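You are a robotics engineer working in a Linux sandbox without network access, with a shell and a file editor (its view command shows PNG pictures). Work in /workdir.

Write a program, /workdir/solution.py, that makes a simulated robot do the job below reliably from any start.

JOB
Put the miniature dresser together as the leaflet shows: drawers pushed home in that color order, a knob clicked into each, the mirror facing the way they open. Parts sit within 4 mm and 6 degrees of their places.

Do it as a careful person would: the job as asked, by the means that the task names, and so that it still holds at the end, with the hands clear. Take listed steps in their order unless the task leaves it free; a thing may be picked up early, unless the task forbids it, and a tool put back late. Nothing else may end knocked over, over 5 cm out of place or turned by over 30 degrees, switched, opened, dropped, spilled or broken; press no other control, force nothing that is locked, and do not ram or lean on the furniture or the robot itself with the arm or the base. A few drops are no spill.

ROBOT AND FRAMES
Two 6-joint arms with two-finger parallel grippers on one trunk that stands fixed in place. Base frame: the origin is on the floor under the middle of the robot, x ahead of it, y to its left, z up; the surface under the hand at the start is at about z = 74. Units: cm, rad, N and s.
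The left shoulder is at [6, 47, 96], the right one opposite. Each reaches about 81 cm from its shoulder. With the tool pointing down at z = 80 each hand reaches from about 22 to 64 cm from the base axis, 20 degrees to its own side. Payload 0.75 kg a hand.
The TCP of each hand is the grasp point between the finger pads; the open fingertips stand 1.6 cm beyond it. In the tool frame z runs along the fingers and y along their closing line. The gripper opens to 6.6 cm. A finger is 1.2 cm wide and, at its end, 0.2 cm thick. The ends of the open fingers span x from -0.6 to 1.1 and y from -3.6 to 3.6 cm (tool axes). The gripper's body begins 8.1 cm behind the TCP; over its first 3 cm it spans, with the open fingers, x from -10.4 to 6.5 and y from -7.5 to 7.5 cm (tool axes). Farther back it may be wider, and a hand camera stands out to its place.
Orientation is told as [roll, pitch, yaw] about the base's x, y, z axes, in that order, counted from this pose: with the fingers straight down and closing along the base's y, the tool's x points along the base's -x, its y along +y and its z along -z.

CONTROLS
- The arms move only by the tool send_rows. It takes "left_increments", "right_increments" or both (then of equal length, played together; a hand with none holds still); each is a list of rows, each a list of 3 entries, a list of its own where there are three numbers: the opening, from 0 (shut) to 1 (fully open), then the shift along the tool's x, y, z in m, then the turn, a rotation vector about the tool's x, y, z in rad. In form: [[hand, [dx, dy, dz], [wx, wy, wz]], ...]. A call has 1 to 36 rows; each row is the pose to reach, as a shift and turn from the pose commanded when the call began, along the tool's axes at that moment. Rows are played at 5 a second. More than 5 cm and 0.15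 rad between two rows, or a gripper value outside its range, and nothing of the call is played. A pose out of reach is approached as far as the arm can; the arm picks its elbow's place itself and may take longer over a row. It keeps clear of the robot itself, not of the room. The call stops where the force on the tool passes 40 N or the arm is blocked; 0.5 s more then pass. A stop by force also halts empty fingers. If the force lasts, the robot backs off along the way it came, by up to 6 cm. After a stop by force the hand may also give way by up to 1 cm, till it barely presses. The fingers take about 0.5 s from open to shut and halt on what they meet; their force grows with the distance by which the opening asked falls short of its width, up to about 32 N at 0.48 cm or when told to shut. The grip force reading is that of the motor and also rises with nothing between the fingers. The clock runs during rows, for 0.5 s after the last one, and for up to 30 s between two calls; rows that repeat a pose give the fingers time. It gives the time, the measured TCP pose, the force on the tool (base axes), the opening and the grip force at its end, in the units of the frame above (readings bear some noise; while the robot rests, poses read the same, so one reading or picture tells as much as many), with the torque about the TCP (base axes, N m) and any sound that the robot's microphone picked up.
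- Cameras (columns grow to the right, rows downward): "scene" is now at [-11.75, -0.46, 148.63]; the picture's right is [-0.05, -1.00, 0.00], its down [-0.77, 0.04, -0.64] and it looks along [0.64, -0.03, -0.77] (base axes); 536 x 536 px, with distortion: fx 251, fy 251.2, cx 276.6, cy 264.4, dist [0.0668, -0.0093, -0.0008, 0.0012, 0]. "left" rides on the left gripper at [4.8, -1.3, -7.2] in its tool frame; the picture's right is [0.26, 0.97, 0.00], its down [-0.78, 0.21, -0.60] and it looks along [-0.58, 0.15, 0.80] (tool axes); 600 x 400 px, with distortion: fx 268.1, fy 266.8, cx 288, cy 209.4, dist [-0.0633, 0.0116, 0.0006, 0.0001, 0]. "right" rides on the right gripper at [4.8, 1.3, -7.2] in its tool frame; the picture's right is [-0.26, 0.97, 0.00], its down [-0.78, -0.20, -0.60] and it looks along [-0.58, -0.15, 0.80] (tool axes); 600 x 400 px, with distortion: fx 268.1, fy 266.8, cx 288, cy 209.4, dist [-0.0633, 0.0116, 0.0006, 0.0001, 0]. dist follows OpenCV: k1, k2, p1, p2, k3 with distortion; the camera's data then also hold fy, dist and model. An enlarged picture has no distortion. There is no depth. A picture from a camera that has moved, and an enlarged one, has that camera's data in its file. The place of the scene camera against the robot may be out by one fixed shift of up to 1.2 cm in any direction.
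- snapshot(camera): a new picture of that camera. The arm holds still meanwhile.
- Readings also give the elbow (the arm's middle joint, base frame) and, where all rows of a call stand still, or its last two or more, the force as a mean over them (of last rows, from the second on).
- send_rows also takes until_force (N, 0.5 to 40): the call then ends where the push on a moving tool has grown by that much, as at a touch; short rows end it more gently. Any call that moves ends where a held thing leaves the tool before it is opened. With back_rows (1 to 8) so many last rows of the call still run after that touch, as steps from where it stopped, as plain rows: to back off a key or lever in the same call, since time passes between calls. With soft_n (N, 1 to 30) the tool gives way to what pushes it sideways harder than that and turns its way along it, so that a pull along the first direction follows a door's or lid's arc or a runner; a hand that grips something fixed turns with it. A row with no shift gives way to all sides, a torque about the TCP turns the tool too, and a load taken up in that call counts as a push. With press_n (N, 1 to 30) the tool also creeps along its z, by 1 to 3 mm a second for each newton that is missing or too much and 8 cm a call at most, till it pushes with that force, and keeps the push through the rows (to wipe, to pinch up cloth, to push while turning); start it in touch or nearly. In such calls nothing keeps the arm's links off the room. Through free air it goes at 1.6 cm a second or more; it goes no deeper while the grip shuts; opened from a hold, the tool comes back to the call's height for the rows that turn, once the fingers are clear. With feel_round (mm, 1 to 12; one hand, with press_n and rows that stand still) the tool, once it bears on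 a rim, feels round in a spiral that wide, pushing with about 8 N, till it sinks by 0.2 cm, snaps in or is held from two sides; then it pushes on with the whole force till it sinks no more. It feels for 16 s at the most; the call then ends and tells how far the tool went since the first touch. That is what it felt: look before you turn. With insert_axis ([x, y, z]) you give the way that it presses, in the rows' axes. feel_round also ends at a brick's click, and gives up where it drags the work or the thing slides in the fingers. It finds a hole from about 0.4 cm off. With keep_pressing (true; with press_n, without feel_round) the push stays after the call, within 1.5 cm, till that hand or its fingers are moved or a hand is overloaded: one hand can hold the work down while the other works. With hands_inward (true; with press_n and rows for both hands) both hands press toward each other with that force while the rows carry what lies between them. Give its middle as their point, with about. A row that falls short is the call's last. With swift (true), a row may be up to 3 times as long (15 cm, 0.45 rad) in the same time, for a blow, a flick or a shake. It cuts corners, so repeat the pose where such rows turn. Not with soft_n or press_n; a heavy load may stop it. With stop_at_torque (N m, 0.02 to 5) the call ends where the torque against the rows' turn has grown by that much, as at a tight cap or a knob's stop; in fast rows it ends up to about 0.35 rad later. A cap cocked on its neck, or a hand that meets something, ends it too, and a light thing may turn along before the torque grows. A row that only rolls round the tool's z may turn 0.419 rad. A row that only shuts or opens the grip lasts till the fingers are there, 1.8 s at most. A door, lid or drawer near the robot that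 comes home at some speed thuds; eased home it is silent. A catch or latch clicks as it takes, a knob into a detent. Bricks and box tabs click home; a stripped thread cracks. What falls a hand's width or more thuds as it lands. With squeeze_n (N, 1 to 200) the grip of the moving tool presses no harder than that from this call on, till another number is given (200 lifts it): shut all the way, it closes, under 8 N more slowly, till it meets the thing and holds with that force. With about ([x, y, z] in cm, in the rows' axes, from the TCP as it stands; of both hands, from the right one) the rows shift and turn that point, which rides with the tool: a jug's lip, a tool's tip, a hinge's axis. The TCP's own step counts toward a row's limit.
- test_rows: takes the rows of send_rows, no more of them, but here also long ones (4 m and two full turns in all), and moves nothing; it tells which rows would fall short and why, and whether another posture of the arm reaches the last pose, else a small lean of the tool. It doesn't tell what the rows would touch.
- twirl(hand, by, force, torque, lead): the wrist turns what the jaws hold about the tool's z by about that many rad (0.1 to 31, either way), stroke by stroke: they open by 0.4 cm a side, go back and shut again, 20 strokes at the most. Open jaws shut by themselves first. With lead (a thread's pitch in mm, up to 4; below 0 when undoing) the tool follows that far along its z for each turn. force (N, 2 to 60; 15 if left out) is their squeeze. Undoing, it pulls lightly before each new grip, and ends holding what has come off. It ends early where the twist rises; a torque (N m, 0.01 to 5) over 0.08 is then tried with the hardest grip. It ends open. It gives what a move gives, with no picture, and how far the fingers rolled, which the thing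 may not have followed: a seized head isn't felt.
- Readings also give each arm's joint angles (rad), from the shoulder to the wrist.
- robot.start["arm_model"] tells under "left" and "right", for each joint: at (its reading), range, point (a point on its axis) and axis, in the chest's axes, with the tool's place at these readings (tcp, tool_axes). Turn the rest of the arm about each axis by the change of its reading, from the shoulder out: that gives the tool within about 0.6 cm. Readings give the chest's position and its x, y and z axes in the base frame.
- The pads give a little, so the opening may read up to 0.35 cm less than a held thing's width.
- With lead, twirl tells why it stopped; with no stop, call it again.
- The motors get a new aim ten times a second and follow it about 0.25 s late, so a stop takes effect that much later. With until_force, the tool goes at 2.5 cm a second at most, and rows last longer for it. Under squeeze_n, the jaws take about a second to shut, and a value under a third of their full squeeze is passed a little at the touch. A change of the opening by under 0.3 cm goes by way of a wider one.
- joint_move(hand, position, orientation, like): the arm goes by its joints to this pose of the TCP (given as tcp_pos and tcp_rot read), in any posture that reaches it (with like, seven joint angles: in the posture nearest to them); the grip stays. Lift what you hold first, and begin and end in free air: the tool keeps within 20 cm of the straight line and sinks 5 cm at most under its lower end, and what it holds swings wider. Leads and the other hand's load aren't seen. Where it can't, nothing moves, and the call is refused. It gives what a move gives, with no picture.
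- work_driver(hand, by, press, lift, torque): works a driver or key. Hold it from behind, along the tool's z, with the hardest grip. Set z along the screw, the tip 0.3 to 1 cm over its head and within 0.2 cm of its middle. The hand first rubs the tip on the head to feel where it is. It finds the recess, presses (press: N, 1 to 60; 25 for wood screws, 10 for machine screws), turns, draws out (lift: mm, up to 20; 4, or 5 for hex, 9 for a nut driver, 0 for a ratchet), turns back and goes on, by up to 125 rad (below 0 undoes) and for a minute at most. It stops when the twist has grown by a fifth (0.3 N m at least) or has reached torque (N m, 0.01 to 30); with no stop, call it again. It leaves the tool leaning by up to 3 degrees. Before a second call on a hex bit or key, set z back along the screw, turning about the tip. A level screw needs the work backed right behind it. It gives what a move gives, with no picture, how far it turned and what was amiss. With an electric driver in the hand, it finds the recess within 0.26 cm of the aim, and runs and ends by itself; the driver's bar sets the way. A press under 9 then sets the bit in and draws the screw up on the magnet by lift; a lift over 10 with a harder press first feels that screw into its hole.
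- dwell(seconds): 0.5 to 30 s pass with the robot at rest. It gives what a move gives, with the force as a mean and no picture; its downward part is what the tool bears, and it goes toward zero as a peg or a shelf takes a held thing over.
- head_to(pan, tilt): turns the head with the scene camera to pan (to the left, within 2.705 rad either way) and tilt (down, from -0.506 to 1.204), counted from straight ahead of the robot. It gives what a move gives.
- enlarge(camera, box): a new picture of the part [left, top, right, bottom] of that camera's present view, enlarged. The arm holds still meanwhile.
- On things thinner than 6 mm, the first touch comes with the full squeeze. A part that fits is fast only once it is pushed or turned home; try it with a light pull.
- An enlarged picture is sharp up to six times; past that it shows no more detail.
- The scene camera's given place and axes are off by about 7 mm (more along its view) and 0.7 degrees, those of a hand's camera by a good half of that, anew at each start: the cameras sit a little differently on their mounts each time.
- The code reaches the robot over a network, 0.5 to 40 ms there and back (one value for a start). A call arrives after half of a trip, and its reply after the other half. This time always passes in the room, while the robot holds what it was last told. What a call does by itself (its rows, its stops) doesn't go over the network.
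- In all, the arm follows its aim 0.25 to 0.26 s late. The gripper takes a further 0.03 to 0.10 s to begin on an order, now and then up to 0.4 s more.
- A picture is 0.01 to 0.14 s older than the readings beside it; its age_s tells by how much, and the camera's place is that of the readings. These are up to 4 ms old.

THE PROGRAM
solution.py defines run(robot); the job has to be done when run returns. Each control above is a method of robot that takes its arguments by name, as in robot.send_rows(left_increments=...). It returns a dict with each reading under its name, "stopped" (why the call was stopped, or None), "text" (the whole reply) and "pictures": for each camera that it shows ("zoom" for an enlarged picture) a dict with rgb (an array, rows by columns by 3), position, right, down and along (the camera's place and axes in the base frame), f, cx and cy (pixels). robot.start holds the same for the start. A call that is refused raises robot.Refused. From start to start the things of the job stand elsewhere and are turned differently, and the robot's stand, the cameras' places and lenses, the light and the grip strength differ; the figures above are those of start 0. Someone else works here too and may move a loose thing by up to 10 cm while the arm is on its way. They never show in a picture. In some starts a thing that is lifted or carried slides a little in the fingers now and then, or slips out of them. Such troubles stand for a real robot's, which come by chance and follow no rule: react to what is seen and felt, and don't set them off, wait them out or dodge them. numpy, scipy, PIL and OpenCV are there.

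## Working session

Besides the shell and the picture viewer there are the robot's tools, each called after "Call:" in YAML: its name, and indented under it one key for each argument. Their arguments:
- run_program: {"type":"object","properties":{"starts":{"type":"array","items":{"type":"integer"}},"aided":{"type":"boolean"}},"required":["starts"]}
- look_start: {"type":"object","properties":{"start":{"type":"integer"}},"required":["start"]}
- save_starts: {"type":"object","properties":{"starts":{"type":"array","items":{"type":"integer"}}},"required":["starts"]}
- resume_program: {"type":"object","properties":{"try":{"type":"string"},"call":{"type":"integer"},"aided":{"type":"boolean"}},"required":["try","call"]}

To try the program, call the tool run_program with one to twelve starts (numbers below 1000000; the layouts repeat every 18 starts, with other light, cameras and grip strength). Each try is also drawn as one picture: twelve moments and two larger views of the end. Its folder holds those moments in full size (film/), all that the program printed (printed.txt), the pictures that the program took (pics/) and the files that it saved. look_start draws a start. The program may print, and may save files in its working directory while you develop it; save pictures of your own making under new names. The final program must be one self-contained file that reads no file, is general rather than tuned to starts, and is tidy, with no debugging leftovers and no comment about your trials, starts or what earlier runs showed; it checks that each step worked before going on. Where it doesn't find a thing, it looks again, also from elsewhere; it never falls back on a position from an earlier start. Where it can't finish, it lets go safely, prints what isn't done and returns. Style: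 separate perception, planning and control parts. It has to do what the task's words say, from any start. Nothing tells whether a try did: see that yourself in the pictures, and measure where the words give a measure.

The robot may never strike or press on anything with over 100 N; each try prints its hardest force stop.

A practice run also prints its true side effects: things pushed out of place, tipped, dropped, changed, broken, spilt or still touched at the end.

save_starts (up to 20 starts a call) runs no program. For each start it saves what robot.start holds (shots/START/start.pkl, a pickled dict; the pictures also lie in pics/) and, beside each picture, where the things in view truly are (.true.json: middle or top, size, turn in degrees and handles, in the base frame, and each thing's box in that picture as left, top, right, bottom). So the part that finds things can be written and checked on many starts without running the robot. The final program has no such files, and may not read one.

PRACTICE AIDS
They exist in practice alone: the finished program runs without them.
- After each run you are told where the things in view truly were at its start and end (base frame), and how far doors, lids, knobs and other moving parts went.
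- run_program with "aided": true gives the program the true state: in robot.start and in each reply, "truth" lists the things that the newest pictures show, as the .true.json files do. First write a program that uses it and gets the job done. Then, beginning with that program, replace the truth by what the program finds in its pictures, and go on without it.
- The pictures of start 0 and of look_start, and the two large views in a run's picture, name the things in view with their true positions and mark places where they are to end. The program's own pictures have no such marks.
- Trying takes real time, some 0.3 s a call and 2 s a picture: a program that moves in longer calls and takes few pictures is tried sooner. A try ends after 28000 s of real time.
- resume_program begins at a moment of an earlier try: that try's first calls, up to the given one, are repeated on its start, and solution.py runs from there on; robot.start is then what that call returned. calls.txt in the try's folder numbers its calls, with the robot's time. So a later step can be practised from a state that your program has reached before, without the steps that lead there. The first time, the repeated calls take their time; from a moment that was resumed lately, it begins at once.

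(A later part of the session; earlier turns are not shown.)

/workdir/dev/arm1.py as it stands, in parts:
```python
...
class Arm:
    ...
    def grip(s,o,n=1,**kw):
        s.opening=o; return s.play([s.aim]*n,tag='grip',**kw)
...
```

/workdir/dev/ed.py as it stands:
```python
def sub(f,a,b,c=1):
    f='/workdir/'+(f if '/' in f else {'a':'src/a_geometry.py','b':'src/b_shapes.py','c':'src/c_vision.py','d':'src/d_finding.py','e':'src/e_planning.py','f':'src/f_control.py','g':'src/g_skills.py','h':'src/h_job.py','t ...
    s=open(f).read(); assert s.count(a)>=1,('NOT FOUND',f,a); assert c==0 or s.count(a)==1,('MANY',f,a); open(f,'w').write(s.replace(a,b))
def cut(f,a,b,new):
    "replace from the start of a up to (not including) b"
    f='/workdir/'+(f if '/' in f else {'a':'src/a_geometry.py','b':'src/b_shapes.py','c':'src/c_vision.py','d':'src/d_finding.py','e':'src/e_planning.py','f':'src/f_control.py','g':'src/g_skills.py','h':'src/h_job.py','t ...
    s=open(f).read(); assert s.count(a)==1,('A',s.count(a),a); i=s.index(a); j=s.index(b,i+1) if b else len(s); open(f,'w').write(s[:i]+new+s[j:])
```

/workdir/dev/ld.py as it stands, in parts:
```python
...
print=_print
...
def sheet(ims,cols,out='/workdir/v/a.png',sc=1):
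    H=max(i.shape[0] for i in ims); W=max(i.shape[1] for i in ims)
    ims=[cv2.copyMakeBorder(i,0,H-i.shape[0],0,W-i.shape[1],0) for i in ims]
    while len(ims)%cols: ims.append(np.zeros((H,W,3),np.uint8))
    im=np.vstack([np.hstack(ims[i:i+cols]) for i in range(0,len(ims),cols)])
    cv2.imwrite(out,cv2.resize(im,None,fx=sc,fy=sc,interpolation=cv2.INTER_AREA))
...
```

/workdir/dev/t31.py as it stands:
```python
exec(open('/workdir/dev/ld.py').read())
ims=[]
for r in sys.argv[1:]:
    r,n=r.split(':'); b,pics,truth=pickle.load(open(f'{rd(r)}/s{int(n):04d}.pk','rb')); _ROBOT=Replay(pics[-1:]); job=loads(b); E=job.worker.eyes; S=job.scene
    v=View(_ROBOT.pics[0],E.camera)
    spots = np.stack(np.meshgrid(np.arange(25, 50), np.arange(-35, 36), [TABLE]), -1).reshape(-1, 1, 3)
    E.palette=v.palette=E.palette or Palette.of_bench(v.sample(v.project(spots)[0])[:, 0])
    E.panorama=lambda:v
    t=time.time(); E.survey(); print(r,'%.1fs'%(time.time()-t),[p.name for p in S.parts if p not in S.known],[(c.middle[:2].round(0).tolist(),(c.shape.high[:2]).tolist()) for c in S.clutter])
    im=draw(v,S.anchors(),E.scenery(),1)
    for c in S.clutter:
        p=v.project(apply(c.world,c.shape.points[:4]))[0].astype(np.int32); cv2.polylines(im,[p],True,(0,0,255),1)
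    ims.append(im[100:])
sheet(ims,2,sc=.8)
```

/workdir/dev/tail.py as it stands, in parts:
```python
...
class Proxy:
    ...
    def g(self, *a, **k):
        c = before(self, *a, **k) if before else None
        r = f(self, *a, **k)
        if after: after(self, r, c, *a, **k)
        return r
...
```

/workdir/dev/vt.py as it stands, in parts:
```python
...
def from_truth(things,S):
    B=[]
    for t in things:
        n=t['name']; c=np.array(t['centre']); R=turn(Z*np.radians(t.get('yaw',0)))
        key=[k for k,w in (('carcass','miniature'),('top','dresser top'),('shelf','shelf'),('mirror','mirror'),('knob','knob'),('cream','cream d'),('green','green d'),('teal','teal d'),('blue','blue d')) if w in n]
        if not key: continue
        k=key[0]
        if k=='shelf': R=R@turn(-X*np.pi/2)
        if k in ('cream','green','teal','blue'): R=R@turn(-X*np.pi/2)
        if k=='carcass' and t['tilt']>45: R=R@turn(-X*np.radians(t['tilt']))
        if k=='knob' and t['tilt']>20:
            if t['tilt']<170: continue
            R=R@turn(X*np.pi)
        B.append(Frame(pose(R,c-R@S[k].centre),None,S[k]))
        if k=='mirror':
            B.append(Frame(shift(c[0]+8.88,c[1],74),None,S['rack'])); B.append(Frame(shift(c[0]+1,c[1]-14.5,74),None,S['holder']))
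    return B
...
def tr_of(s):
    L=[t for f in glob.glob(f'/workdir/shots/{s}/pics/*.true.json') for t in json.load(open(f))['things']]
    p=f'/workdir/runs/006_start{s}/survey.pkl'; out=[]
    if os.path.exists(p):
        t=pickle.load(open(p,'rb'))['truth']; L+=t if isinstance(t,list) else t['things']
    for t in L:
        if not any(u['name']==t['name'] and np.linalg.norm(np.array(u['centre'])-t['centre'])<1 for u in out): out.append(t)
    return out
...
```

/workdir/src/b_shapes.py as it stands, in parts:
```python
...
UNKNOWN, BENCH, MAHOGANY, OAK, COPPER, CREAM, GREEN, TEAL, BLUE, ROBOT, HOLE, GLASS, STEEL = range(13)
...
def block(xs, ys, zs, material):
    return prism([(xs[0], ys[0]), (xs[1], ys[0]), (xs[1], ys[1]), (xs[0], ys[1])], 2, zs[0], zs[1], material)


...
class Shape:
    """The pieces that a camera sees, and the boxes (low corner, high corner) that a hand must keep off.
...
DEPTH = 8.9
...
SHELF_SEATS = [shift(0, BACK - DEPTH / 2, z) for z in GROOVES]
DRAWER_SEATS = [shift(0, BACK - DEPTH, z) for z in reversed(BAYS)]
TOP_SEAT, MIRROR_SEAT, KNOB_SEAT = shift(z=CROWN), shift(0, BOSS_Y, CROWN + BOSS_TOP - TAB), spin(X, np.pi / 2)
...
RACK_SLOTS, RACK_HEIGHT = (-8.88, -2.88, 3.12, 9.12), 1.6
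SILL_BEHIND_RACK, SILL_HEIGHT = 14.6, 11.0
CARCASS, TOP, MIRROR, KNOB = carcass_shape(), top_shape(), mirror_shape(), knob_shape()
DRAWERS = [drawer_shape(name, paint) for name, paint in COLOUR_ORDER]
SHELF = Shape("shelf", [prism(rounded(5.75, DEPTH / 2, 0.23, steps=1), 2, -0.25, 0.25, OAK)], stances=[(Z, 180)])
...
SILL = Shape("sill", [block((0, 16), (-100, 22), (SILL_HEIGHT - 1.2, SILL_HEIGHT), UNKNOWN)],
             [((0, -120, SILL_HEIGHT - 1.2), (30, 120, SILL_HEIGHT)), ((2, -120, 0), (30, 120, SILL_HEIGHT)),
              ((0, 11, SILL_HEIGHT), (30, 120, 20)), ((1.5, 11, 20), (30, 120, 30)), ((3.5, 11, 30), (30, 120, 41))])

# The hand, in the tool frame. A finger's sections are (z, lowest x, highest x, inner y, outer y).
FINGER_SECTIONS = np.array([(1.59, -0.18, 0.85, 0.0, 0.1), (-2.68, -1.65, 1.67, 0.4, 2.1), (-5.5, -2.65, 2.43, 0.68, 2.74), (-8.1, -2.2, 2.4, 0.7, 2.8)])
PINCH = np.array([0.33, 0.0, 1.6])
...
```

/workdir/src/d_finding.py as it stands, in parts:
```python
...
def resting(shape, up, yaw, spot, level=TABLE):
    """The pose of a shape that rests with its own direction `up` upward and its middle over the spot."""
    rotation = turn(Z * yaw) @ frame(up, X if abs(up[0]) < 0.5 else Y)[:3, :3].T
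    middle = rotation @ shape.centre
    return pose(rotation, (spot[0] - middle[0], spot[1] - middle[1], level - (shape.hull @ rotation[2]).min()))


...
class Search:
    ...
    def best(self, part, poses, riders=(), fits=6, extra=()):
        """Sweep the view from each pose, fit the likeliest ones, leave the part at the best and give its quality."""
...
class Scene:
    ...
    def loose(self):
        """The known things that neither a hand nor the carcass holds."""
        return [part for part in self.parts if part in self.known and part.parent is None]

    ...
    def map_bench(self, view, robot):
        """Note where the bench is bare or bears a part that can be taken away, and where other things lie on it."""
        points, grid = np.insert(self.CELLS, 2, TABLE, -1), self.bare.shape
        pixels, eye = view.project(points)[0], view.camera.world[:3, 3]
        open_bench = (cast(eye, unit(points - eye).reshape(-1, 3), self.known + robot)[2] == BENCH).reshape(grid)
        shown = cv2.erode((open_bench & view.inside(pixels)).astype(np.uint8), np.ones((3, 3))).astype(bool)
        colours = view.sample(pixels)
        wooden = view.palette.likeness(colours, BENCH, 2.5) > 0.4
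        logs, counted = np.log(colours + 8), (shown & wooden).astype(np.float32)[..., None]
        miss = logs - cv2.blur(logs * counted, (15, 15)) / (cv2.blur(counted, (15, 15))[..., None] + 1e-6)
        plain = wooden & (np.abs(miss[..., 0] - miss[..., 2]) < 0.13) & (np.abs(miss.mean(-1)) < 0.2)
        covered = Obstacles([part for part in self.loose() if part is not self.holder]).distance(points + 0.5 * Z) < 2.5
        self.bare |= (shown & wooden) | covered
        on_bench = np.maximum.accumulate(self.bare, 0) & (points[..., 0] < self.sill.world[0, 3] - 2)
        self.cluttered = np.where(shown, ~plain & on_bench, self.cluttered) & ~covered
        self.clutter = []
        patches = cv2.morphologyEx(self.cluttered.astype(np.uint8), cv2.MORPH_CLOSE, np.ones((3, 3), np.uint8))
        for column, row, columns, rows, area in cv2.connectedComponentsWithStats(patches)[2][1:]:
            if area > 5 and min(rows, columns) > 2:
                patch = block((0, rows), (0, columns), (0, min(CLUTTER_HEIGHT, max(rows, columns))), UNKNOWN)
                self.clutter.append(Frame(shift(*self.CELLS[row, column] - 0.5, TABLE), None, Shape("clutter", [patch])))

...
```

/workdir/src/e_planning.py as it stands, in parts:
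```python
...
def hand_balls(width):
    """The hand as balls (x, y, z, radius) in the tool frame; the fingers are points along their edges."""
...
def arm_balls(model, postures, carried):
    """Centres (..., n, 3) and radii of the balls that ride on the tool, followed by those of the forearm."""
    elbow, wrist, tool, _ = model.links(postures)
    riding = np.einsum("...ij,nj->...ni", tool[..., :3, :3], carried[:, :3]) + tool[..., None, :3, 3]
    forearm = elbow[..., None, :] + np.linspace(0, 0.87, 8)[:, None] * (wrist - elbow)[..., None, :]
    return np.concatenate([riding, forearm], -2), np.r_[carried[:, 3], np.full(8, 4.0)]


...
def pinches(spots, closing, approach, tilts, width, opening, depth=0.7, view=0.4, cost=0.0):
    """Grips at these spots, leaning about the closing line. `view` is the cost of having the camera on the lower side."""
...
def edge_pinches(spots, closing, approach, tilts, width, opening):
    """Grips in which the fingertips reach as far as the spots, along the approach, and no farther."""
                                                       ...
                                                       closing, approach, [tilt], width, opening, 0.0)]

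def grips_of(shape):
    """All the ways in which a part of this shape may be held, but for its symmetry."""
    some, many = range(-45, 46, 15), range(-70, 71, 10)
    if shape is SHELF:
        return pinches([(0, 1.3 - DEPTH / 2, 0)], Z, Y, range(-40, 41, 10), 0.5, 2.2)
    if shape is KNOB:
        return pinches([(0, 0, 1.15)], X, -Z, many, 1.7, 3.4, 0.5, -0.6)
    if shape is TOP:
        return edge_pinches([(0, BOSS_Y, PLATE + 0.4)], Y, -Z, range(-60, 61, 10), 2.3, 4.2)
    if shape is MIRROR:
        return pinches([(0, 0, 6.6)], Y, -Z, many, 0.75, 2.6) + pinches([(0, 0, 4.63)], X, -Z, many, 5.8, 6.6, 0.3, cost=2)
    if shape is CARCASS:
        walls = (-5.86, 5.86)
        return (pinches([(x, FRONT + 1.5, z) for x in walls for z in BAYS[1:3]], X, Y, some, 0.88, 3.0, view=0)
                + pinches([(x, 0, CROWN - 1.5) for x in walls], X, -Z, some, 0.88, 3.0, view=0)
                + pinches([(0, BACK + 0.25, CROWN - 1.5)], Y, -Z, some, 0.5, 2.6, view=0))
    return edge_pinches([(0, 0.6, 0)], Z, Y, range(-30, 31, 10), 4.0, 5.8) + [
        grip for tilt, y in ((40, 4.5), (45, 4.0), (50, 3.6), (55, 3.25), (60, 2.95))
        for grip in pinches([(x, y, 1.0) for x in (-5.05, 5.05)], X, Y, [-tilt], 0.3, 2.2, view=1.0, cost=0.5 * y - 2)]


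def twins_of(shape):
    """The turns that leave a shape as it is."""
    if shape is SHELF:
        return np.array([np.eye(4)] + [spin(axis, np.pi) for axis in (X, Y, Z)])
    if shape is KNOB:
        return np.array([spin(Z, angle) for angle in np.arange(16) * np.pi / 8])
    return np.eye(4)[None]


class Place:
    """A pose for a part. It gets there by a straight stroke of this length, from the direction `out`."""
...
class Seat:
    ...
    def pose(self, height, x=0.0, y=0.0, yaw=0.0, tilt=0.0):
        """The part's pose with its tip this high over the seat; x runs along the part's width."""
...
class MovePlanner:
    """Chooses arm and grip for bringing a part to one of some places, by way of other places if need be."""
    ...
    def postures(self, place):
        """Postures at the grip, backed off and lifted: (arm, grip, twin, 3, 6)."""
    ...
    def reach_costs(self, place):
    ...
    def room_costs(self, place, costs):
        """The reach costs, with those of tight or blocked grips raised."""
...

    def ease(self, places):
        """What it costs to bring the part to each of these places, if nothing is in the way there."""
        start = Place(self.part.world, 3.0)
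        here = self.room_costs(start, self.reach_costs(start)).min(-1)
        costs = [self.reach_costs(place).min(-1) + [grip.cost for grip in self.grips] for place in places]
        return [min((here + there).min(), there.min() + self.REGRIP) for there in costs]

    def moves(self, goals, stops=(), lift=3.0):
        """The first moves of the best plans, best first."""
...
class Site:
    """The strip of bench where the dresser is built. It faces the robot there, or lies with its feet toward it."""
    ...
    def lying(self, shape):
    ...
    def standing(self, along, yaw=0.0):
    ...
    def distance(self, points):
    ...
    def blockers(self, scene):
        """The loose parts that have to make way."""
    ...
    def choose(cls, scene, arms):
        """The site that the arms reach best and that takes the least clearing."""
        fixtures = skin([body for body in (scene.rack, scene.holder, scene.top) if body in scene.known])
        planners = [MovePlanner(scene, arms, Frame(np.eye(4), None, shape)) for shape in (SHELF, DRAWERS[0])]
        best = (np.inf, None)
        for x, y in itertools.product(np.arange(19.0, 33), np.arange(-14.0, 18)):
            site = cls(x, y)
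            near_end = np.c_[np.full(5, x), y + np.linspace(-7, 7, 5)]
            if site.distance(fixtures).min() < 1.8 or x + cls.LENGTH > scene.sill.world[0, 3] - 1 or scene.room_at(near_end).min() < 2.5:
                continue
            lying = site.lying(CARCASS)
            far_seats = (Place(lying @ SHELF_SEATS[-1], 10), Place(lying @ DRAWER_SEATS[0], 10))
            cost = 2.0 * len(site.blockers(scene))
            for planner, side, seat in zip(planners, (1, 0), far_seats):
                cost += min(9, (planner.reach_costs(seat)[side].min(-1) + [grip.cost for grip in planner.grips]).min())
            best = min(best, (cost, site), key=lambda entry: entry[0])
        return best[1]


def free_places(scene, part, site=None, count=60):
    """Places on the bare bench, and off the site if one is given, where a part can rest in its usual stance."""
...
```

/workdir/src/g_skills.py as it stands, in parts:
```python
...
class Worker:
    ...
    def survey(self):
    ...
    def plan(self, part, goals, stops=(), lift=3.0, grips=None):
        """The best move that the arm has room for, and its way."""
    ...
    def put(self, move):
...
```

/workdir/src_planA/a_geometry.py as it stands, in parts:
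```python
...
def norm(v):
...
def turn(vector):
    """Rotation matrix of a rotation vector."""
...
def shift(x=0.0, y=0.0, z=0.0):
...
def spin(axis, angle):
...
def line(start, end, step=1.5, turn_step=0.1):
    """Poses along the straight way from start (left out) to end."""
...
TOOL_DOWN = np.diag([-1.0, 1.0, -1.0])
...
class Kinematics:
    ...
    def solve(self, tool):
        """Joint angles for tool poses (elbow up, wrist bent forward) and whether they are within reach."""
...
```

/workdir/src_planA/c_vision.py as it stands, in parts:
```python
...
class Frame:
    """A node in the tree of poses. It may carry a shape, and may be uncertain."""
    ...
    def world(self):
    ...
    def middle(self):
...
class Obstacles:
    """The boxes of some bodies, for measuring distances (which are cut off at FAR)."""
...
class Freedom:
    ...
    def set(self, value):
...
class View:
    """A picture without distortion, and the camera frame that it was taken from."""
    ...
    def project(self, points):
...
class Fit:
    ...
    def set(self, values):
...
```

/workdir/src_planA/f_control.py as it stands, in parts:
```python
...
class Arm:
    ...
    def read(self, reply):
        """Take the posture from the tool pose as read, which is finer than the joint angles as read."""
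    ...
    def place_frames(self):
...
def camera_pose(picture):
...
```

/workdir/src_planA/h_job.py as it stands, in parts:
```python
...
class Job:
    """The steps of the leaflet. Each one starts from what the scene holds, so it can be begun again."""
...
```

View /workdir/v/a.png

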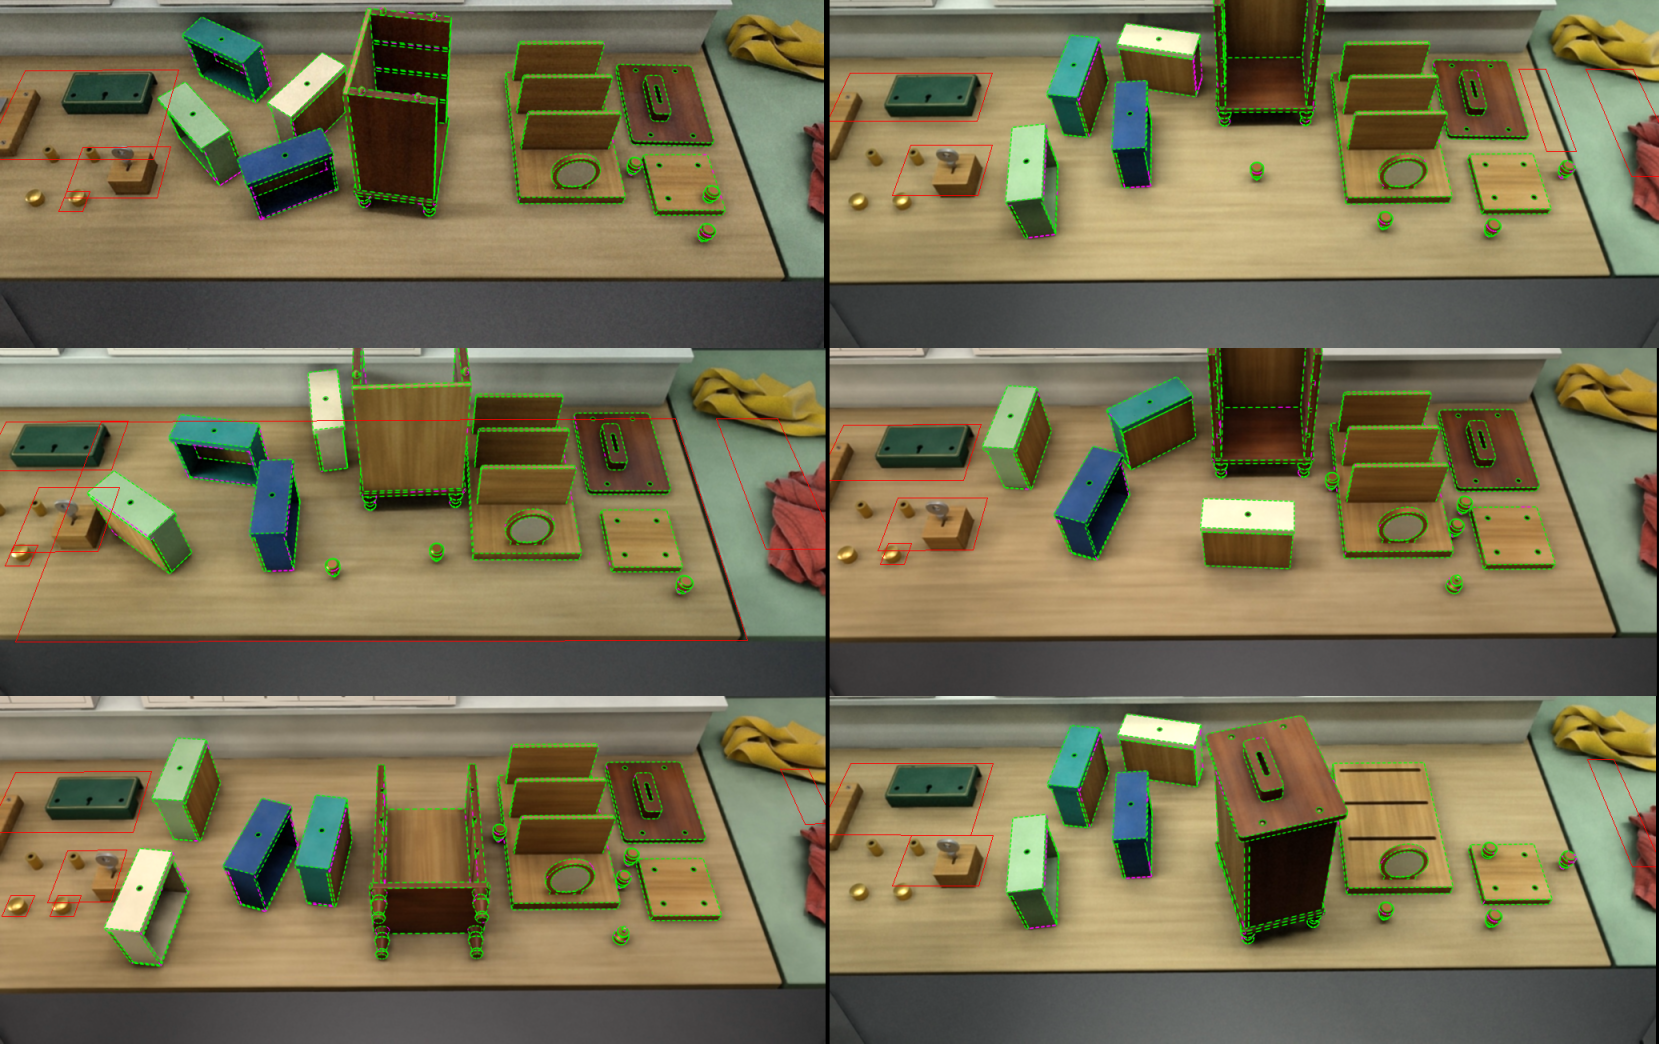

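```bash
cd /workdir; cat > /tmp/e4.py <<'EOF'
exec(open('/workdir/dev/ed.py').read())
sub('d','''        on_bench = np.maximum.accumulate(self.bare, 0) & (points[..., 0] < self.sill.world[0, 3] - 2)
''','''        front, right = ((self.bare.mean(axis) > 0.3).argmax() + 3 for axis in (1, 0))
        on_bench = (self.CELLS >= self.CELLS[front, right]).all(-1) & (points[..., 0] < self.sill.world[0, 3] - 2)
''')
sub('d','if area > 5 and min(rows, columns) > 2:','if area > max(5, rows * columns / 5) and min(rows, columns) > 2:')
EOF
python /tmp/e4.py; python dev/t31.py 010_start0:10 010_start1:10 010_start4:10 010_start7:10 011_start7:87 014_start1:246
cat > dev/off.py <<'EOF'
# offline planning on true layouts
exec(open('/workdir/dev/ld.py').read())
import copy
def truth_of(s):
    L=[t for f in sorted(glob.glob(f'/workdir/shots/{s}/pics/*.true.json')) for t in json.load(open(f))['things']]
    p=f'/workdir/runs/006_start{s}/survey.pkl'; out=[]
    if os.path.exists(p):
        t=pickle.load(open(p,'rb'))['truth']; L+=t if isinstance(t,list) else t['things']
    for t in L:
        if not any(u['name']==t['name'] and np.linalg.norm(np.array(u['centre'])-t['centre'])<1 for u in out): out.append(t)
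    return out
class Fake:
    def __init__(s,n): s.start=pickle.load(open(f'/workdir/shots/{n}/start.pkl','rb'))
def park(W):
    for a in W.arms:
        a.q=a.motors.solve(pose(TOOL_DOWN,np.multiply(W.PARK,(1,-a.motors.sign,1))))[0]; a.aim=a.q.copy(); a.place_frames()
def make(n):
    job=Job(Fake(n)); S=job.scene; park(job.worker); knobs=iter(S.knobs)
    for t in truth_of(n):
        nm=t['name']; c=np.array(t['centre']); R=turn(Z*np.radians(t.get('yaw',0)))
        b=None
        if 'miniature' in nm:
            b=S.carcass
            if t['tilt']>45: R=R@turn(-X*np.radians(t['tilt']))
        elif 'dresser top' in nm: b=S.top
        elif 'drawer' in nm: b=[d for d in S.drawers if d.name in nm][0]; R=R@turn(-X*np.pi/2)
        elif 'copper knob' in nm:
            b=next(knobs)
            if t['tilt']>170: R=R@turn(X*np.pi)
            elif t['tilt']>20: R=resting(KNOB,KNOB.stances[2][0],np.radians(t['yaw']),c)[:3,:3]
        elif 'mirror' in nm:
            b=S.mirror; S.rack.put(shift(c[0]+8.88,c[1],74)); S.holder.put(shift(c[0]+1.03,c[1]-14.5,74)); S.sill.put(shift(c[0]+8.88+14.6,c[1],74))
            for s,x in zip(S.shelves,RACK_SLOTS[1:]): s.put(S.rack.world@shift(x,0,.2+DEPTH/2)@spin(Z,-np.pi/2)@spin(X,-np.pi/2))
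            S.known+=[S.rack,S.holder,S.sill,*S.shelves]
        if b: b.put(pose(R,c-R@b.shape.centre)); S.known.append(b)
    r=S.rack.world[:3,3]; C=S.CELLS
    S.bare=(C[...,0]>r[0]-22.3)&(C[...,0]<r[0]+15)&(C[...,1]>r[1]-25)&(Obstacles([S.rack,S.holder]).distance(np.insert(C,2,74.5,-1))>.8)
    S.clutter=[Frame(shift(r[0]+x,r[1]+y,74),None,Shape('clutter',[block((0,a),(0,b),(0,7.5),UNKNOWN)])) for x,y,a,b in ((-10,53,8,25),(1,57,11,22))]
    return job
EOF
cat > dev/t32.py <<'EOF'
exec(open('/workdir/dev/off.py').read())
for n in map(int,sys.argv[1:]):
    job=make(n); S=job.scene; W=job.worker; t=time.time()
    job.site=site=Site.choose(S,W.arms); out='%d site %s'%(n,site.start)
    def virt(part,goals,stops=(),lift=3.):
        k=0
        while True:
            m=W.plan(part,goals,stops,lift); part.put(m.end); k+=1
            if m.last or k>3: return m,k
    try:
        while bl:=site.blockers(S):
            p=max(bl,key=lambda b:b.shape.radius)
            if p.shape is KNOB: S.known.remove(p); continue
            m,k=virt(p,free_places(S,p,site)); out+=' clr:'+p.name
        for s,l in zip(S.shelves,SHELF_SEATS): s.parent,s.local=S.carcass,l
        S.top.parent,S.top.local=S.carcass,TOP_SEAT
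        S.carcass.put(site.standing(15,0)); w=S.carcass.world
        for d,l in zip(S.drawers,DRAWER_SEATS):
            fp=free_places(S,d)
            m,k=virt(d,[Place(w@l@shift(0,-5.6,.25),5.5,0,-w[:3,1])],fp); d.parent,d.local=S.carcass,l
            tl=m.grip.tool
            out+=' | %s %s fp%d x%d %s %.0f %s'%(d.name[0],m.arm.side[0],len(fp),k,'G1' if m.grip.width>1 else 'G2',np.degrees(np.arcsin(-tl[2,2])),'lo' if tl[1,0]<0 else 'hi')
    except Setback as e: out+=' FAIL '+str(e)
    print(out,'%.0fs'%(time.time()-t),flush=True)
EOF
(python dev/t32.py 0 1 2 3 4 5 6 7 8 > /tmp/a.txt 2>&1 &) ; python dev/t32.py 9 10 11 12 13 14 15 16 17 > /tmp/b.txt 2>&1; sleep 20; cat /tmp/a.txt /tmp/b.txt
```

```text
010_start0 10.8s ['knob'] [([32.0, 44.0], [3.0, 3.0]), ([37.0, 39.0], [8.0, 12.0]), ([47.0, 46.0], [16.0, 23.0])]
010_start1 13.5s [] [([38.0, 40.0], [8.0, 11.0]), ([48.0, 48.0], [13.0, 21.0])]
010_start4 8.3s ['knob'] [([32.0, 50.0], [3.0, 3.0]), ([37.0, 46.0], [10.0, 11.0]), ([50.0, 51.0], [9.0, 18.0])]
010_start7 6.4s [] [([32.0, 44.0], [3.0, 3.0]), ([32.0, 50.0], [3.0, 3.0]), ([36.0, 40.0], [8.0, 12.0]), ([48.0, 48.0], [10.0, 20.0])]
011_start7 0.5s [] [([32.0, 44.0], [3.0, 3.0]), ([32.0, 50.0], [3.0, 3.0]), ([36.0, 42.0], [8.0, 8.0]), ([48.0, 48.0], [11.0, 20.0])]
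014_start1 0.4s [] [([38.0, 40.0], [8.0, 11.0]), ([48.0, 48.0], [13.0, 21.0])]
0 site [24. -1.] | c l fp60 x1 G1 -0 hi | g l fp60 x1 G1 -0 lo FAIL no way to move the teal 10s
1 site [24. -2.] FAIL no way to move the cream 4s
2 site [24. -1.] clr:cream clr:green | c l fp60 x1 G1 -0 lo | g r fp60 x1 G2 55 lo FAIL no way to move the teal 12s
3 site [28.  1.] clr:cream clr:teal | c r fp60 x1 G1 -0 lo FAIL no way to move the green 8s
4 site [24.  3.] FAIL no way to move the cream 2s
5 site [24.  2.] clr:blue | c l fp60 x1 G1 -0 lo | g l fp60 x1 G1 -0 lo FAIL no way to move the teal 9s
6 site [24. -1.] FAIL no way to move the cream 3s
7 site [24. -1.] clr:cream | c l fp60 x1 G1 -0 lo | g l fp60 x1 G1 -0 lo | t l fp60 x2 G2 55 lo | b l fp60 x2 G2 45 lo 14s
8 site [24. 10.] clr:blue FAIL no way to move the cream 4s
9 site [24. -3.] FAIL no way to move the cream 4s
10 site [28.  2.] clr:cream clr:blue | c l fp60 x1 G1 -0 lo | g l fp60 x1 G1 -0 hi | t l fp60 x2 G2 60 lo | b l fp60 x1 G2 45 lo 17s
11 site [28.  2.] | c l fp60 x1 G1 -0 lo | g l fp60 x1 G1 -0 lo FAIL no way to move the teal 8s
12 site [28.  2.] clr:blue FAIL no way to move the cream 4s
13 site [28.  7.] clr:green | c l fp60 x1 G1 -0 lo | g l fp60 x1 G1 -0 lo | t l fp60 x2 G2 60 lo | b l fp60 x2 G2 45 lo 13s
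14 site [24.  7.] | c l fp60 x1 G1 -0 lo | g l fp60 x1 G1 -0 lo | t l fp60 x1 G2 50 hi | b l fp60 x1 G2 45 lo 12s
15 site [28.  2.] clr:blue | c l fp60 x1 G1 -0 lo | g l fp60 x1 G1 -0 lo FAIL no way to move the teal 9s
16 site [24. -1.] FAIL no way to move the cream 3s
17 site [28.  5.] clr:blue | c l fp60 x1 G1 -0 lo | g l fp60 x1 G1 -0 lo | t l fp60 x1 G2 60 lo | b l fp60 x2 G2 45 lo 11s
```

```bash
cd /workdir; python - <<'EOF'
s=open('dev/t32.py').read()
s=s.replace("    except Setback as e: out+=' FAIL '+str(e)","""    except Setback as e:
        out+=' FAIL '+str(e)
        P=MovePlanner(S,W.arms,d); g1=np.array([g.width>1 for g in P.grips])
        def cnt(pl):
            r=P.reach_costs(pl); a=np.isfinite(r).any(-1); b=np.isfinite(P.room_costs(pl,r)).any(-1)
            return np.array([a[0][g1].sum(),b[0][g1].sum(),a[0][~g1].sum(),b[0][~g1].sum()])
        out+='\\n    %s start %s goal %s stops %s'%(d.middle.round(0),cnt(Place(d.world,3)),cnt(Place(w@l@shift(0,-5.6,.25),5.5,0,-w[:3,1])),(np.array([cnt(p) for p in fp])>0).sum(0))
        out+=' moves %d'%len(list(itertools.islice(P.moves([Place(w@l@shift(0,-5.6,.25),5.5,0,-w[:3,1])],fp),40)))
""")
open('dev/t32.py','w').write(s)
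EOF
(python dev/t32.py 0 1 2 3 4 5  > /tmp/a.txt 2>&1 &) ; python dev/t32.py 6 8 9 11 12 15 16 > /tmp/b.txt 2>&1; sleep 5; cat /tmp/a.txt /tmp/b.txt | cut -c1-200
```

```text
Traceback (most recent call last):
  File "/workdir/dev/t32.py", line 14, in <module>
    m,k=virt(p,free_places(S,p,site)); out+=' clr:'+p.name
        ~~~~^^^^^^^^^^^^^^^^^^^^^^^^^
  File "/workdir/dev/t32.py", line 8, in virt
    m=W.plan(part,goals,stops,lift); part.put(m.end); k+=1
  File "/workdir/src/g_skills.py", line 87, in plan
    raise Setback(f"no way to move the {part.name}")
Setback: no way to move the cream

During handling of the above exception, another exception occurred:

Traceback (most recent call last):
  File "/workdir/dev/t32.py", line 25, in <module>
    P=MovePlanner(S,W.arms,d); g1=np.array([g.width>1 for g in P.grips])
                           ^
NameError: name 'd' is not defined. Did you mean: 'rd'?
```

```bash
cd /workdir; cat > /tmp/e5.py <<'EOF'
exec(open('/workdir/dev/ed.py').read())
sub('e','''    def ease(self, places):
        """What it costs to bring the part to each of these places, if nothing is in the way there."""
        start = Place(self.part.world, 3.0)
        here = self.room_costs(start, self.reach_costs(start)).min(-1)
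''','''    def taking_costs(self):
        """What it costs to take the part where it is: (arm, grip)."""
        start = Place(self.part.world, 3.0)
        return self.room_costs(start, self.reach_costs(start)).min(-1)

    def ease(self, places):
        """What it costs to bring the part to each of these places, if nothing is in the way there."""
        here = self.taking_costs()
''')
sub('e','''        planners = [MovePlanner(scene, arms, Frame(np.eye(4), None, shape)) for shape in (SHELF, DRAWERS[0])]
''','''        shelves = MovePlanner(scene, arms[1:], Frame(np.eye(4), None, SHELF))
        removal = {part: 2 + min(20, MovePlanner(scene, arms, part).taking_costs().min())
                   for part in scene.loose() if part in scene.drawers + scene.knobs}
''')
cut('e','''            lying = site.lying(CARCASS)
''','''            best = min(best''','''            far_seat = Place(site.lying(CARCASS) @ SHELF_SEATS[-1], 10)
            cost = min(9, (shelves.reach_costs(far_seat)[0].min(-1) + [grip.cost for grip in shelves.grips]).min())
            cost += sum(removal[part] for part in site.blockers(scene)) + 0.05 * abs(y)
''')
EOF
python /tmp/e5.py; sed -i 's/p=max(bl,key/d=p=max(bl,key/; s/^    try:/    try:\n        w=S.carcass.world; l=DRAWER_SEATS[0]; fp=[]/' dev/t32.py
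(python dev/t32.py 0 1 2 3 4 5  > /tmp/a.txt 2>&1 &) ; python dev/t32.py 6 8 9 11 12 15 16 > /tmp/b.txt 2>&1; sleep 5; cat /tmp/a.txt /tmp/b.txt | cut -c1-200
```

```text
0 site [24.  0.] | c l fp60 x1 G1 -0 hi | g l fp60 x1 G1 -0 lo FAIL no way to move the teal
    [53. 27. 78.] start [14  0  7  0] goal [10  0 14 12] stops [60 58 50 16] moves 0 15s
1 site [24. -2.] FAIL no way to move the cream
    [53. 12. 78.] start [8 0 0 0] goal [10 10 14 12] stops [60 32 43  8] moves 0 7s
2 site [24.  0.] clr:cream clr:green | c l fp60 x1 G1 -0 lo | g r fp60 x1 G2 55 lo FAIL no way to move the teal
    [51. 16. 78.] start [12  0 14  0] goal [10  0 14 12] stops [60 48 47  2] moves 0 22s
3 site [28.  0.] clr:cream clr:teal | c r fp60 x1 G1 -0 lo FAIL no way to move the green
    [58. 19. 78.] start [ 8  0 14  0] goal [11 11 14 12] stops [58 50 34  5] moves 0 10s
4 site [24.  2.] FAIL no way to move the cream
    [52. 12. 78.] start [8 0 0 0] goal [0 0 0 0] stops 0 moves 0 3s
5 site [24.  2.] clr:blue | c l fp60 x1 G1 -0 lo | g l fp60 x1 G1 -0 lo FAIL no way to move the teal
    [52. 32. 78.] start [14  0  0  0] goal [11  0 14 12] stops [60 60 49 21] moves 0 11s
49 21] moves 0 19s
6 site [24. 12.] clr:green clr:teal FAIL no way to move the cream
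    [50. -2. 78.] start [2 0 0 0] goal [14 14 14 12] stops [43 24 30  6] moves 0 11s
8 site [24. 10.] clr:blue FAIL no way to move the cream
    [49. 22. 78.] start [ 7  0 14  0] goal [14 14 14 12] stops [57 31 41  1] moves 0 9s
9 site [24. -3.] FAIL no way to move the cream
    [49. 13. 78.] start [10  0  0  0] goal [ 9  9 13 11] stops [60 43 39  1] moves 0 7s
11 site [28.  2.] | c l fp60 x1 G1 -0 lo | g l fp60 x1 G1 -0 lo FAIL no way to move the teal
    [58. 28. 78.] start [10  0  0  0] goal [11  0 14 12] stops [60 58 45 22] moves 0 14s
12 site [28.  2.] clr:blue FAIL no way to move the cream
    [56. 17. 78.] start [8 0 0 0] goal [12 12 14 12] stops [59 51 47 13] moves 0 7s
15 site [28.  2.] clr:blue | c l fp60 x1 G1 -0 lo | g l fp60 x1 G1 -0 lo FAIL no way to move the teal
    [58. 19. 78.] start [6 0 0 0] goal [11  0 14 12] stops [60 60 47 27] moves 0 11s
16 site [24. 14.] clr:teal clr:blue FAIL no way to move the cream
    [53.  4. 78.] start [0 0 7 0] goal [14 14 14 12] stops [47 31 29  5] moves 0 7s
```

```bash
cd /workdir; cat > /tmp/q.py <<'EOF'
exec(open('/workdir/dev/off.py').read())
for n in range(18):
    T=truth_of(n); m=[t for t in T if 'mirror' in t['name']][0]['centre']; lip=m[0]+8.88+14.6
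    print(n,[(round(t['centre'][0]-lip,1),round(t['centre'][1]-m[1],1),t['centre'][2],t.get('size'),t.get('yaw'),t.get('tilt')) for t in T if 'leaflet' in t['name']])
print(set(t['name'] for n in range(18) for t in truth_of(n)))
EOF
python /tmp/q.py; ls runs/014_start1 runs/014_start1/film | head -70 | tr '\n' ' '
```

```text
0 [(6.7, 34.0, 99.5, [42.0, 13.6, 29.0], -90.0, 0)]
1 [(6.6, 32.5, 99.5, [42.0, 13.6, 29.0], -90.0, 0)]
2 [(6.7, 34.0, 99.5, [42.0, 13.6, 29.0], -90.0, 0)]
3 [(6.7, 34.0, 99.5, [42.0, 13.6, 29.0], -90.0, 0)]
4 [(6.6, 34.0, 99.5, [42.0, 13.6, 29.0], -90.0, 0)]
5 [(6.7, 34.0, 99.5, [42.0, 13.6, 29.0], -90.0, 0)]
6 [(6.7, 34.0, 99.5, [42.0, 13.6, 29.0], -90.0, 0)]
7 [(6.7, 34.0, 99.5, [42.0, 13.6, 29.0], -90.0, 0)]
8 [(6.7, 34.0, 99.5, [42.0, 13.6, 29.0], -90.0, 0)]
9 [(6.7, 34.0, 99.5, [42.0, 13.6, 29.0], -90.0, 0)]
10 [(6.7, 34.0, 99.5, [42.0, 13.6, 29.0], -90.0, 0)]
11 [(6.7, 34.0, 99.5, [42.0, 13.6, 29.0], -90.0, 0)]
12 [(6.7, 34.0, 99.5, [42.0, 13.6, 29.0], -90.0, 0)]
13 [(6.6, 34.0, 99.5, [42.0, 13.6, 29.0], -90.0, 0)]
14 [(6.7, 34.0, 99.5, [42.0, 13.6, 29.0], -90.0, 0)]
15 [(6.7, 34.0, 99.5, [42.0, 13.6, 29.0], -90.0, 0)]
16 [(6.7, 34.0, 99.5, [42.0, 13.6, 29.0], -90.0, 0)]
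17 [(6.9, 31.3, 99.5, [42.0, 13.6, 29.0], -90.0, 0)]
{'blue drawer', 'red t-shirt', 'dresser top', 'copper knob', 'miniature dresser', 'shelf board', 'teal drawer', 'green drawer', 'oval mirror', 'leaflet', 'thumb nut', 'cream drawer', 'door key'}
runs/014_start1: c06.pk c07.pk c08.pk c99.pk calls.txt film film.png l0189.jpg l0189.pk l0195.jpg l0195.pk l0198.jpg l0198.pk l0204.jpg l0204.pk l0210.jpg l0210.pk l0217.jpg l0217.pk l0221.jpg l0221.pk l0229.jpg l0229.pk l0233.jpg l0233.pk l0236.jpg l0236.pk l0240.jpg l0240.pk l0248.jpg l0248.pk log.pkl pics printed.txt s0208.jpg s0208.pk s0246.jpg s0246.pk solution.py trace.txt  runs/014_start1/film: 00_146s.png 01_155s.png 02_175s.png 03_185s.png 04_208s.png 05_221s.png 06_246s.png 07_259s.png 08_291s.png 09_308s.png 10_346s.png 11_352s.png 
```

```bash
cd /workdir; cat > /tmp/q.py <<'EOF'
exec(open('/workdir/dev/off.py').read())
ims=[]
for n in (0,3):
    st=pickle.load(open(f'/workdir/shots/{n}/start.pkl','rb')); p=st['pictures']['scene']; v=View(p,Frame(camera_pose(p)))
    T=truth_of(n); m=[t for t in T if 'mirror' in t['name']][0]['centre']; lip=m[0]+8.88+14.6
    sc=4; im=cv2.resize(np.clip(v.image[...,::-1]*1.3,0,255).astype(np.uint8),None,fx=sc,fy=sc,interpolation=cv2.INTER_CUBIC)
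    for dx,z,col in ((0,85,(0,0,255)),(2,85,(0,255,255)),(7.5,114,(0,0,255)),(10.5,114,(0,255,255)),(13.6,114,(255,0,0))):
        P=(v.project(np.array([(lip+dx,m[1]+13,z),(lip+dx,m[1]+55,z)]))[0]*sc+1.5).astype(int); cv2.line(im,tuple(P[0]),tuple(P[1]),col,1)
    ims.append(im[440:1000,400:1250])
sheet(ims,2)
EOF
python /tmp/q.py
```

```text
(no output)
```

View /workdir/v/a.png

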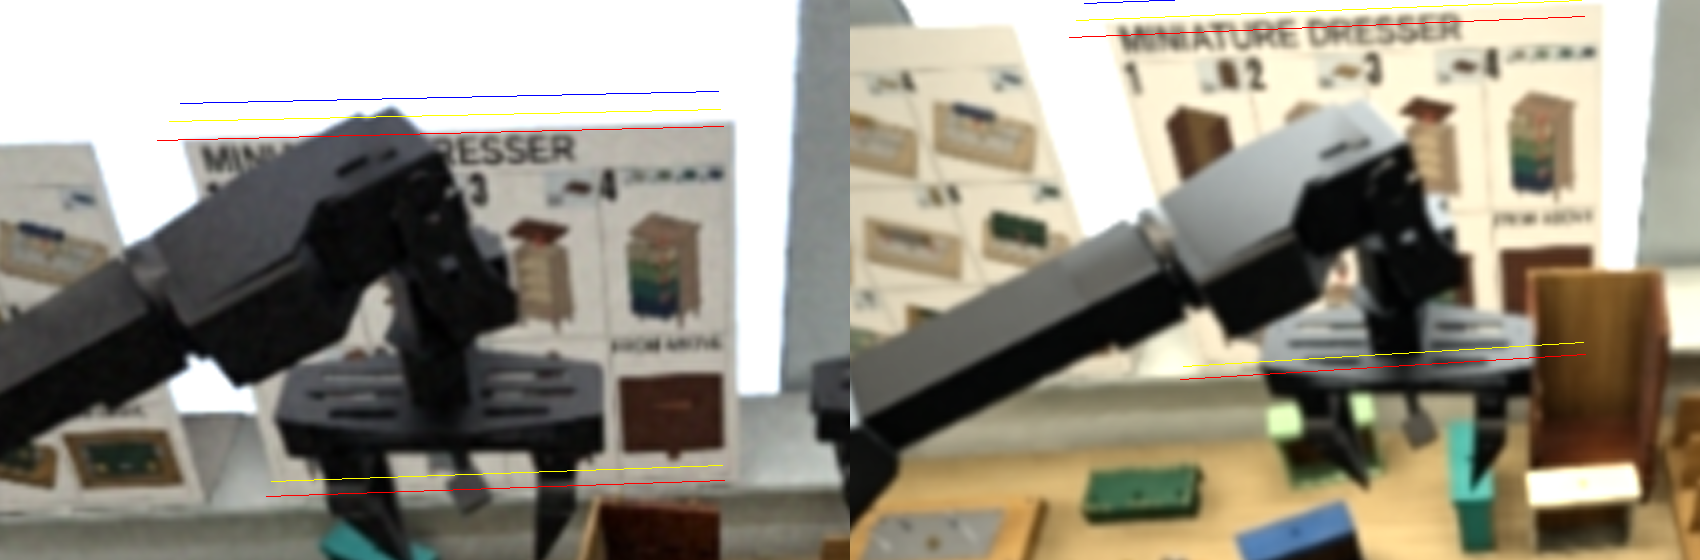

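```bash
cd /workdir; cat > /tmp/e6.py <<'EOF'
exec(open('/workdir/dev/ed.py').read())
cut('b','''             [((0, -120, SILL_HEIGHT - 1.2)''','''
# The hand, in the tool''','''             [((0, -120, SILL_HEIGHT - 1.2), (30, 120, SILL_HEIGHT)), ((2, -120, 0), (30, 120, SILL_HEIGHT)),
              *(((0.27 * (z - SILL_HEIGHT), 11, z), (30, 120, 41)) for z in (SILL_HEIGHT, 14, 17, 20, 24, 30))])
''')
cut('e','    return edge_pinches([(0, 0.6, 0)], Z, Y','''

def twins_of''','''    grips = edge_pinches([(0, 0.6, 0)], Z, Y, range(-30, 31, 10), 4.0, 5.8)
    for pitch in np.radians([-20, -10, 10, 20]):
        grips += pinches([(0, 0.3 + 2.3 * abs(pitch), 0)], turn(X * pitch) @ Z, turn(X * pitch) @ Y, range(-30, 31, 15), 4.1, 6.2,
                         cost=3 + 4 * abs(pitch))
    for tilt, y in ((40, 4.5), (45, 4.0), (50, 3.6), (55, 3.25), (60, 2.95)):
        grips += pinches([(x, y, 1.0) for x in (-5.05, 5.05)], X, Y, [-tilt], 0.3, 2.2, view=1.0, cost=0.5 * y - 2)
    return grips
''')
EOF
python /tmp/e6.py
(python dev/t32.py 0 1 2 3 4 5 7 10 13 > /tmp/a.txt 2>&1 &) ; python dev/t32.py 6 8 9 11 12 15 16 14 17 > /tmp/b.txt 2>&1; sleep 25; cat /tmp/a.txt /tmp/b.txt | cut -c1-200
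```

```text
0 site [24.  0.] | c l fp60 x1 G1 -0 hi | g l fp60 x1 G1 -0 lo | t l fp60 x2 G2 60 lo | b l fp60 x1 G2 45 lo 14s
1 site [24. -2.] | c l fp60 x2 G2 55 hi | g l fp60 x1 G1 -0 lo | t l fp60 x1 G2 50 hi | b l fp60 x2 G2 45 lo 89s
2 site [24.  0.] clr:cream clr:green | c l fp60 x1 G1 -0 lo | g r fp60 x1 G2 55 lo | t l fp60 x2 G2 50 hi | b l fp60 x2 G2 45 lo 22s
3 site [28.  0.] clr:cream clr:teal | c r fp60 x1 G1 -0 lo | g l fp60 x1 G1 19 lo | t l fp60 x1 G2 55 hi | b l fp60 x1 G2 45 lo 15s
6 site [24.  0.] FAIL no way to move the cream
    [50. -2. 78.] start [11  0  0  0] goal [44 36 13 12] stops 0 moves 0 3s
8 site [24. 10.] clr:blue | c l fp60 x1 G1 19 lo | g l fp60 x1 G1 -0 lo | t l fp60 x2 G2 55 lo | b l fp60 x1 G2 45 lo 22s
9 site [24. -3.] | c l fp60 x1 G1 -10 lo | g l fp60 x1 G1 -0 lo | t l fp60 x2 G2 55 lo | b l fp60 x2 G2 45 lo 18s
11 site [28.  2.] | c l fp60 x1 G1 -0 lo | g l fp60 x1 G1 -0 lo | t l fp60 x2 G2 60 lo | b l fp60 x2 G2 45 lo 12s
12 site [28.  2.] clr:blue | c l fp60 x1 G1 -10 lo | g l fp60 x1 G1 -0 lo | t l fp60 x1 G2 60 lo | b l fp60 x1 G2 45 lo 14s
15 site [28.  2.] clr:blue | c l fp60 x1 G1 -0 lo | g l fp60 x1 G1 -0 lo FAIL no way to move the teal
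    [58. 19. 78.] start [22  0  0  0] goal [37 16 14 12] stops [60 60 47 27] moves 0 11s
16 site [24. 14.] clr:teal clr:blue FAIL no way to move the cream
    [53.  4. 78.] start [8 0 7 0] goal [51 43 14 12] stops [60 50 29  5] moves 0 8s
14 site [24.  7.] | c l fp60 x1 G1 -0 lo | g l fp60 x1 G1 -0 lo | t l fp60 x1 G2 50 hi | b l fp60 x1 G2 45 lo 15s
17 site [28.  5.] clr:blue | c l fp60 x1 G1 -0 lo | g l fp60 x1 G1 -0 lo | t l fp60 x1 G2 60 lo | b l fp60 x2 G2 45 lo 13s
```

```bash
cd /workdir; cat /tmp/a.txt | tail -n +5| cut -c1-200; pkill -f t32; cat > /tmp/q.py <<'EOF'
exec(open('/workdir/dev/off.py').read())
def why(job,part,skip=()):
    S=job.scene; W=job.worker; P=MovePlanner(S,W.arms,part); pl=Place(part.world,3); r=P.reach_costs(pl); Q=P.postures(pl)
    for a,g,t in zip(*np.nonzero(np.isfinite(r))):
        G=P.grips[g]; c,rad=arm_balls(W.arms[a].model,Q[a,g,t],hand_balls(G.opening)); best=[]
        for b in P.others:
            if b in skip: continue
            d=Obstacles([b]).distance(c)-rad; k=np.unravel_index(d.argmin(),d.shape); best.append((round(float(d.min()),1),b.name,int(k[0]),int(k[1])-80))
        print(a,'w%.1f'%G.width,(part.world@G.tool)[:3,2].round(2),round(r[a,g,t],1),sorted(best)[:2])
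job=make(15); why(job,job.scene.drawers[2],[job.scene.carcass]+job.scene.drawers[:2])
EOF
python /tmp/q.py
```

```text
4 site [24.  2.] clr:cream | c l fp60 x1 G1 -0 lo | g l fp60 x1 G1 -0 lo | t l fp60 x1 G2 55 lo | b l fp60 x2 G2 45 lo 14s
0 w4.0 [ 0.04 -0.5  -0.87] 0.1 [(-3.8, 'sill', 2, 0), (3.8, 'bench', 0, 10)]
0 w4.0 [ 0.04 -0.5  -0.87] 0.2 [(-3.8, 'sill', 2, 3), (3.8, 'bench', 0, 10)]
0 w4.0 [ 0.03 -0.34 -0.94] 0.2 [(-3.9, 'sill', 2, 0), (3.8, 'bench', 0, 10)]
0 w4.0 [ 0.03 -0.34 -0.94] 0.3 [(-4.0, 'sill', 2, 3), (3.8, 'bench', 0, 10)]
0 w4.0 [ 0.02 -0.17 -0.98] 0.6 [(-4.1, 'sill', 2, 0), (3.8, 'bench', 0, 10)]
0 w4.0 [ 0.02 -0.17 -0.98] 0.7 [(-4.1, 'sill', 2, 3), (3.8, 'bench', 0, 10)]
0 w4.1 [-0.11 -0.51 -0.85] 0.6 [(-5.8, 'sill', 1, 0), (3.8, 'bench', 0, 10)]
0 w4.1 [-0.11 -0.51 -0.85] 0.7 [(-5.9, 'sill', 1, 3), (3.8, 'bench', 0, 10)]
0 w4.1 [ 0.19 -0.48 -0.85] 0.1 [(-2.1, 'sill', 2, 0), (3.8, 'bench', 0, 10)]
0 w4.1 [ 0.19 -0.48 -0.85] 0.1 [(-2.1, 'sill', 2, 3), (3.8, 'bench', 0, 10)]
0 w4.1 [ 0.19 -0.24 -0.95] 0.1 [(-2.1, 'sill', 2, 0), (3.8, 'bench', 0, 10)]
0 w4.1 [ 0.19 -0.24 -0.95] 0.1 [(-2.2, 'sill', 2, 3), (3.8, 'bench', 0, 10)]
0 w4.1 [ 0.17  0.02 -0.98] 0.3 [(-2.3, 'sill', 2, 0), (3.8, 'bench', 0, 10)]
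0 w4.1 [ 0.17  0.02 -0.98] 0.4 [(-2.3, 'sill', 2, 3), (3.8, 'bench', 0, 10)]
0 w4.1 [ 0.34 -0.47 -0.81] 0.2 [(-0.3, 'sill', 2, 0), (3.8, 'bench', 0, 10)]
0 w4.1 [ 0.34 -0.47 -0.81] 0.2 [(-0.2, 'sill', 2, 3), (3.8, 'bench', 0, 10)]
0 w4.1 [ 0.35 -0.23 -0.91] 0.1 [(-0.1, 'sill', 2, 0), (3.8, 'bench', 0, 10)]
0 w4.1 [ 0.35 -0.23 -0.91] 0.1 [(-0.1, 'sill', 2, 3), (3.8, 'bench', 0, 10)]
0 w4.1 [ 0.34  0.03 -0.94] 0.1 [(-0.2, 'sill', 2, 0), (3.8, 'bench', 0, 10)]
0 w4.1 [ 0.34  0.03 -0.94] 0.1 [(-0.3, 'sill', 2, 3), (3.8, 'bench', 0, 10)]
0 w4.1 [ 0.31  0.29 -0.91] 0.5 [(-0.5, 'sill', 2, 0), (3.8, 'bench', 0, 10)]
0 w4.1 [ 0.31  0.29 -0.91] 0.6 [(-0.7, 'sill', 2, 3), (3.8, 'bench', 0, 10)]
```

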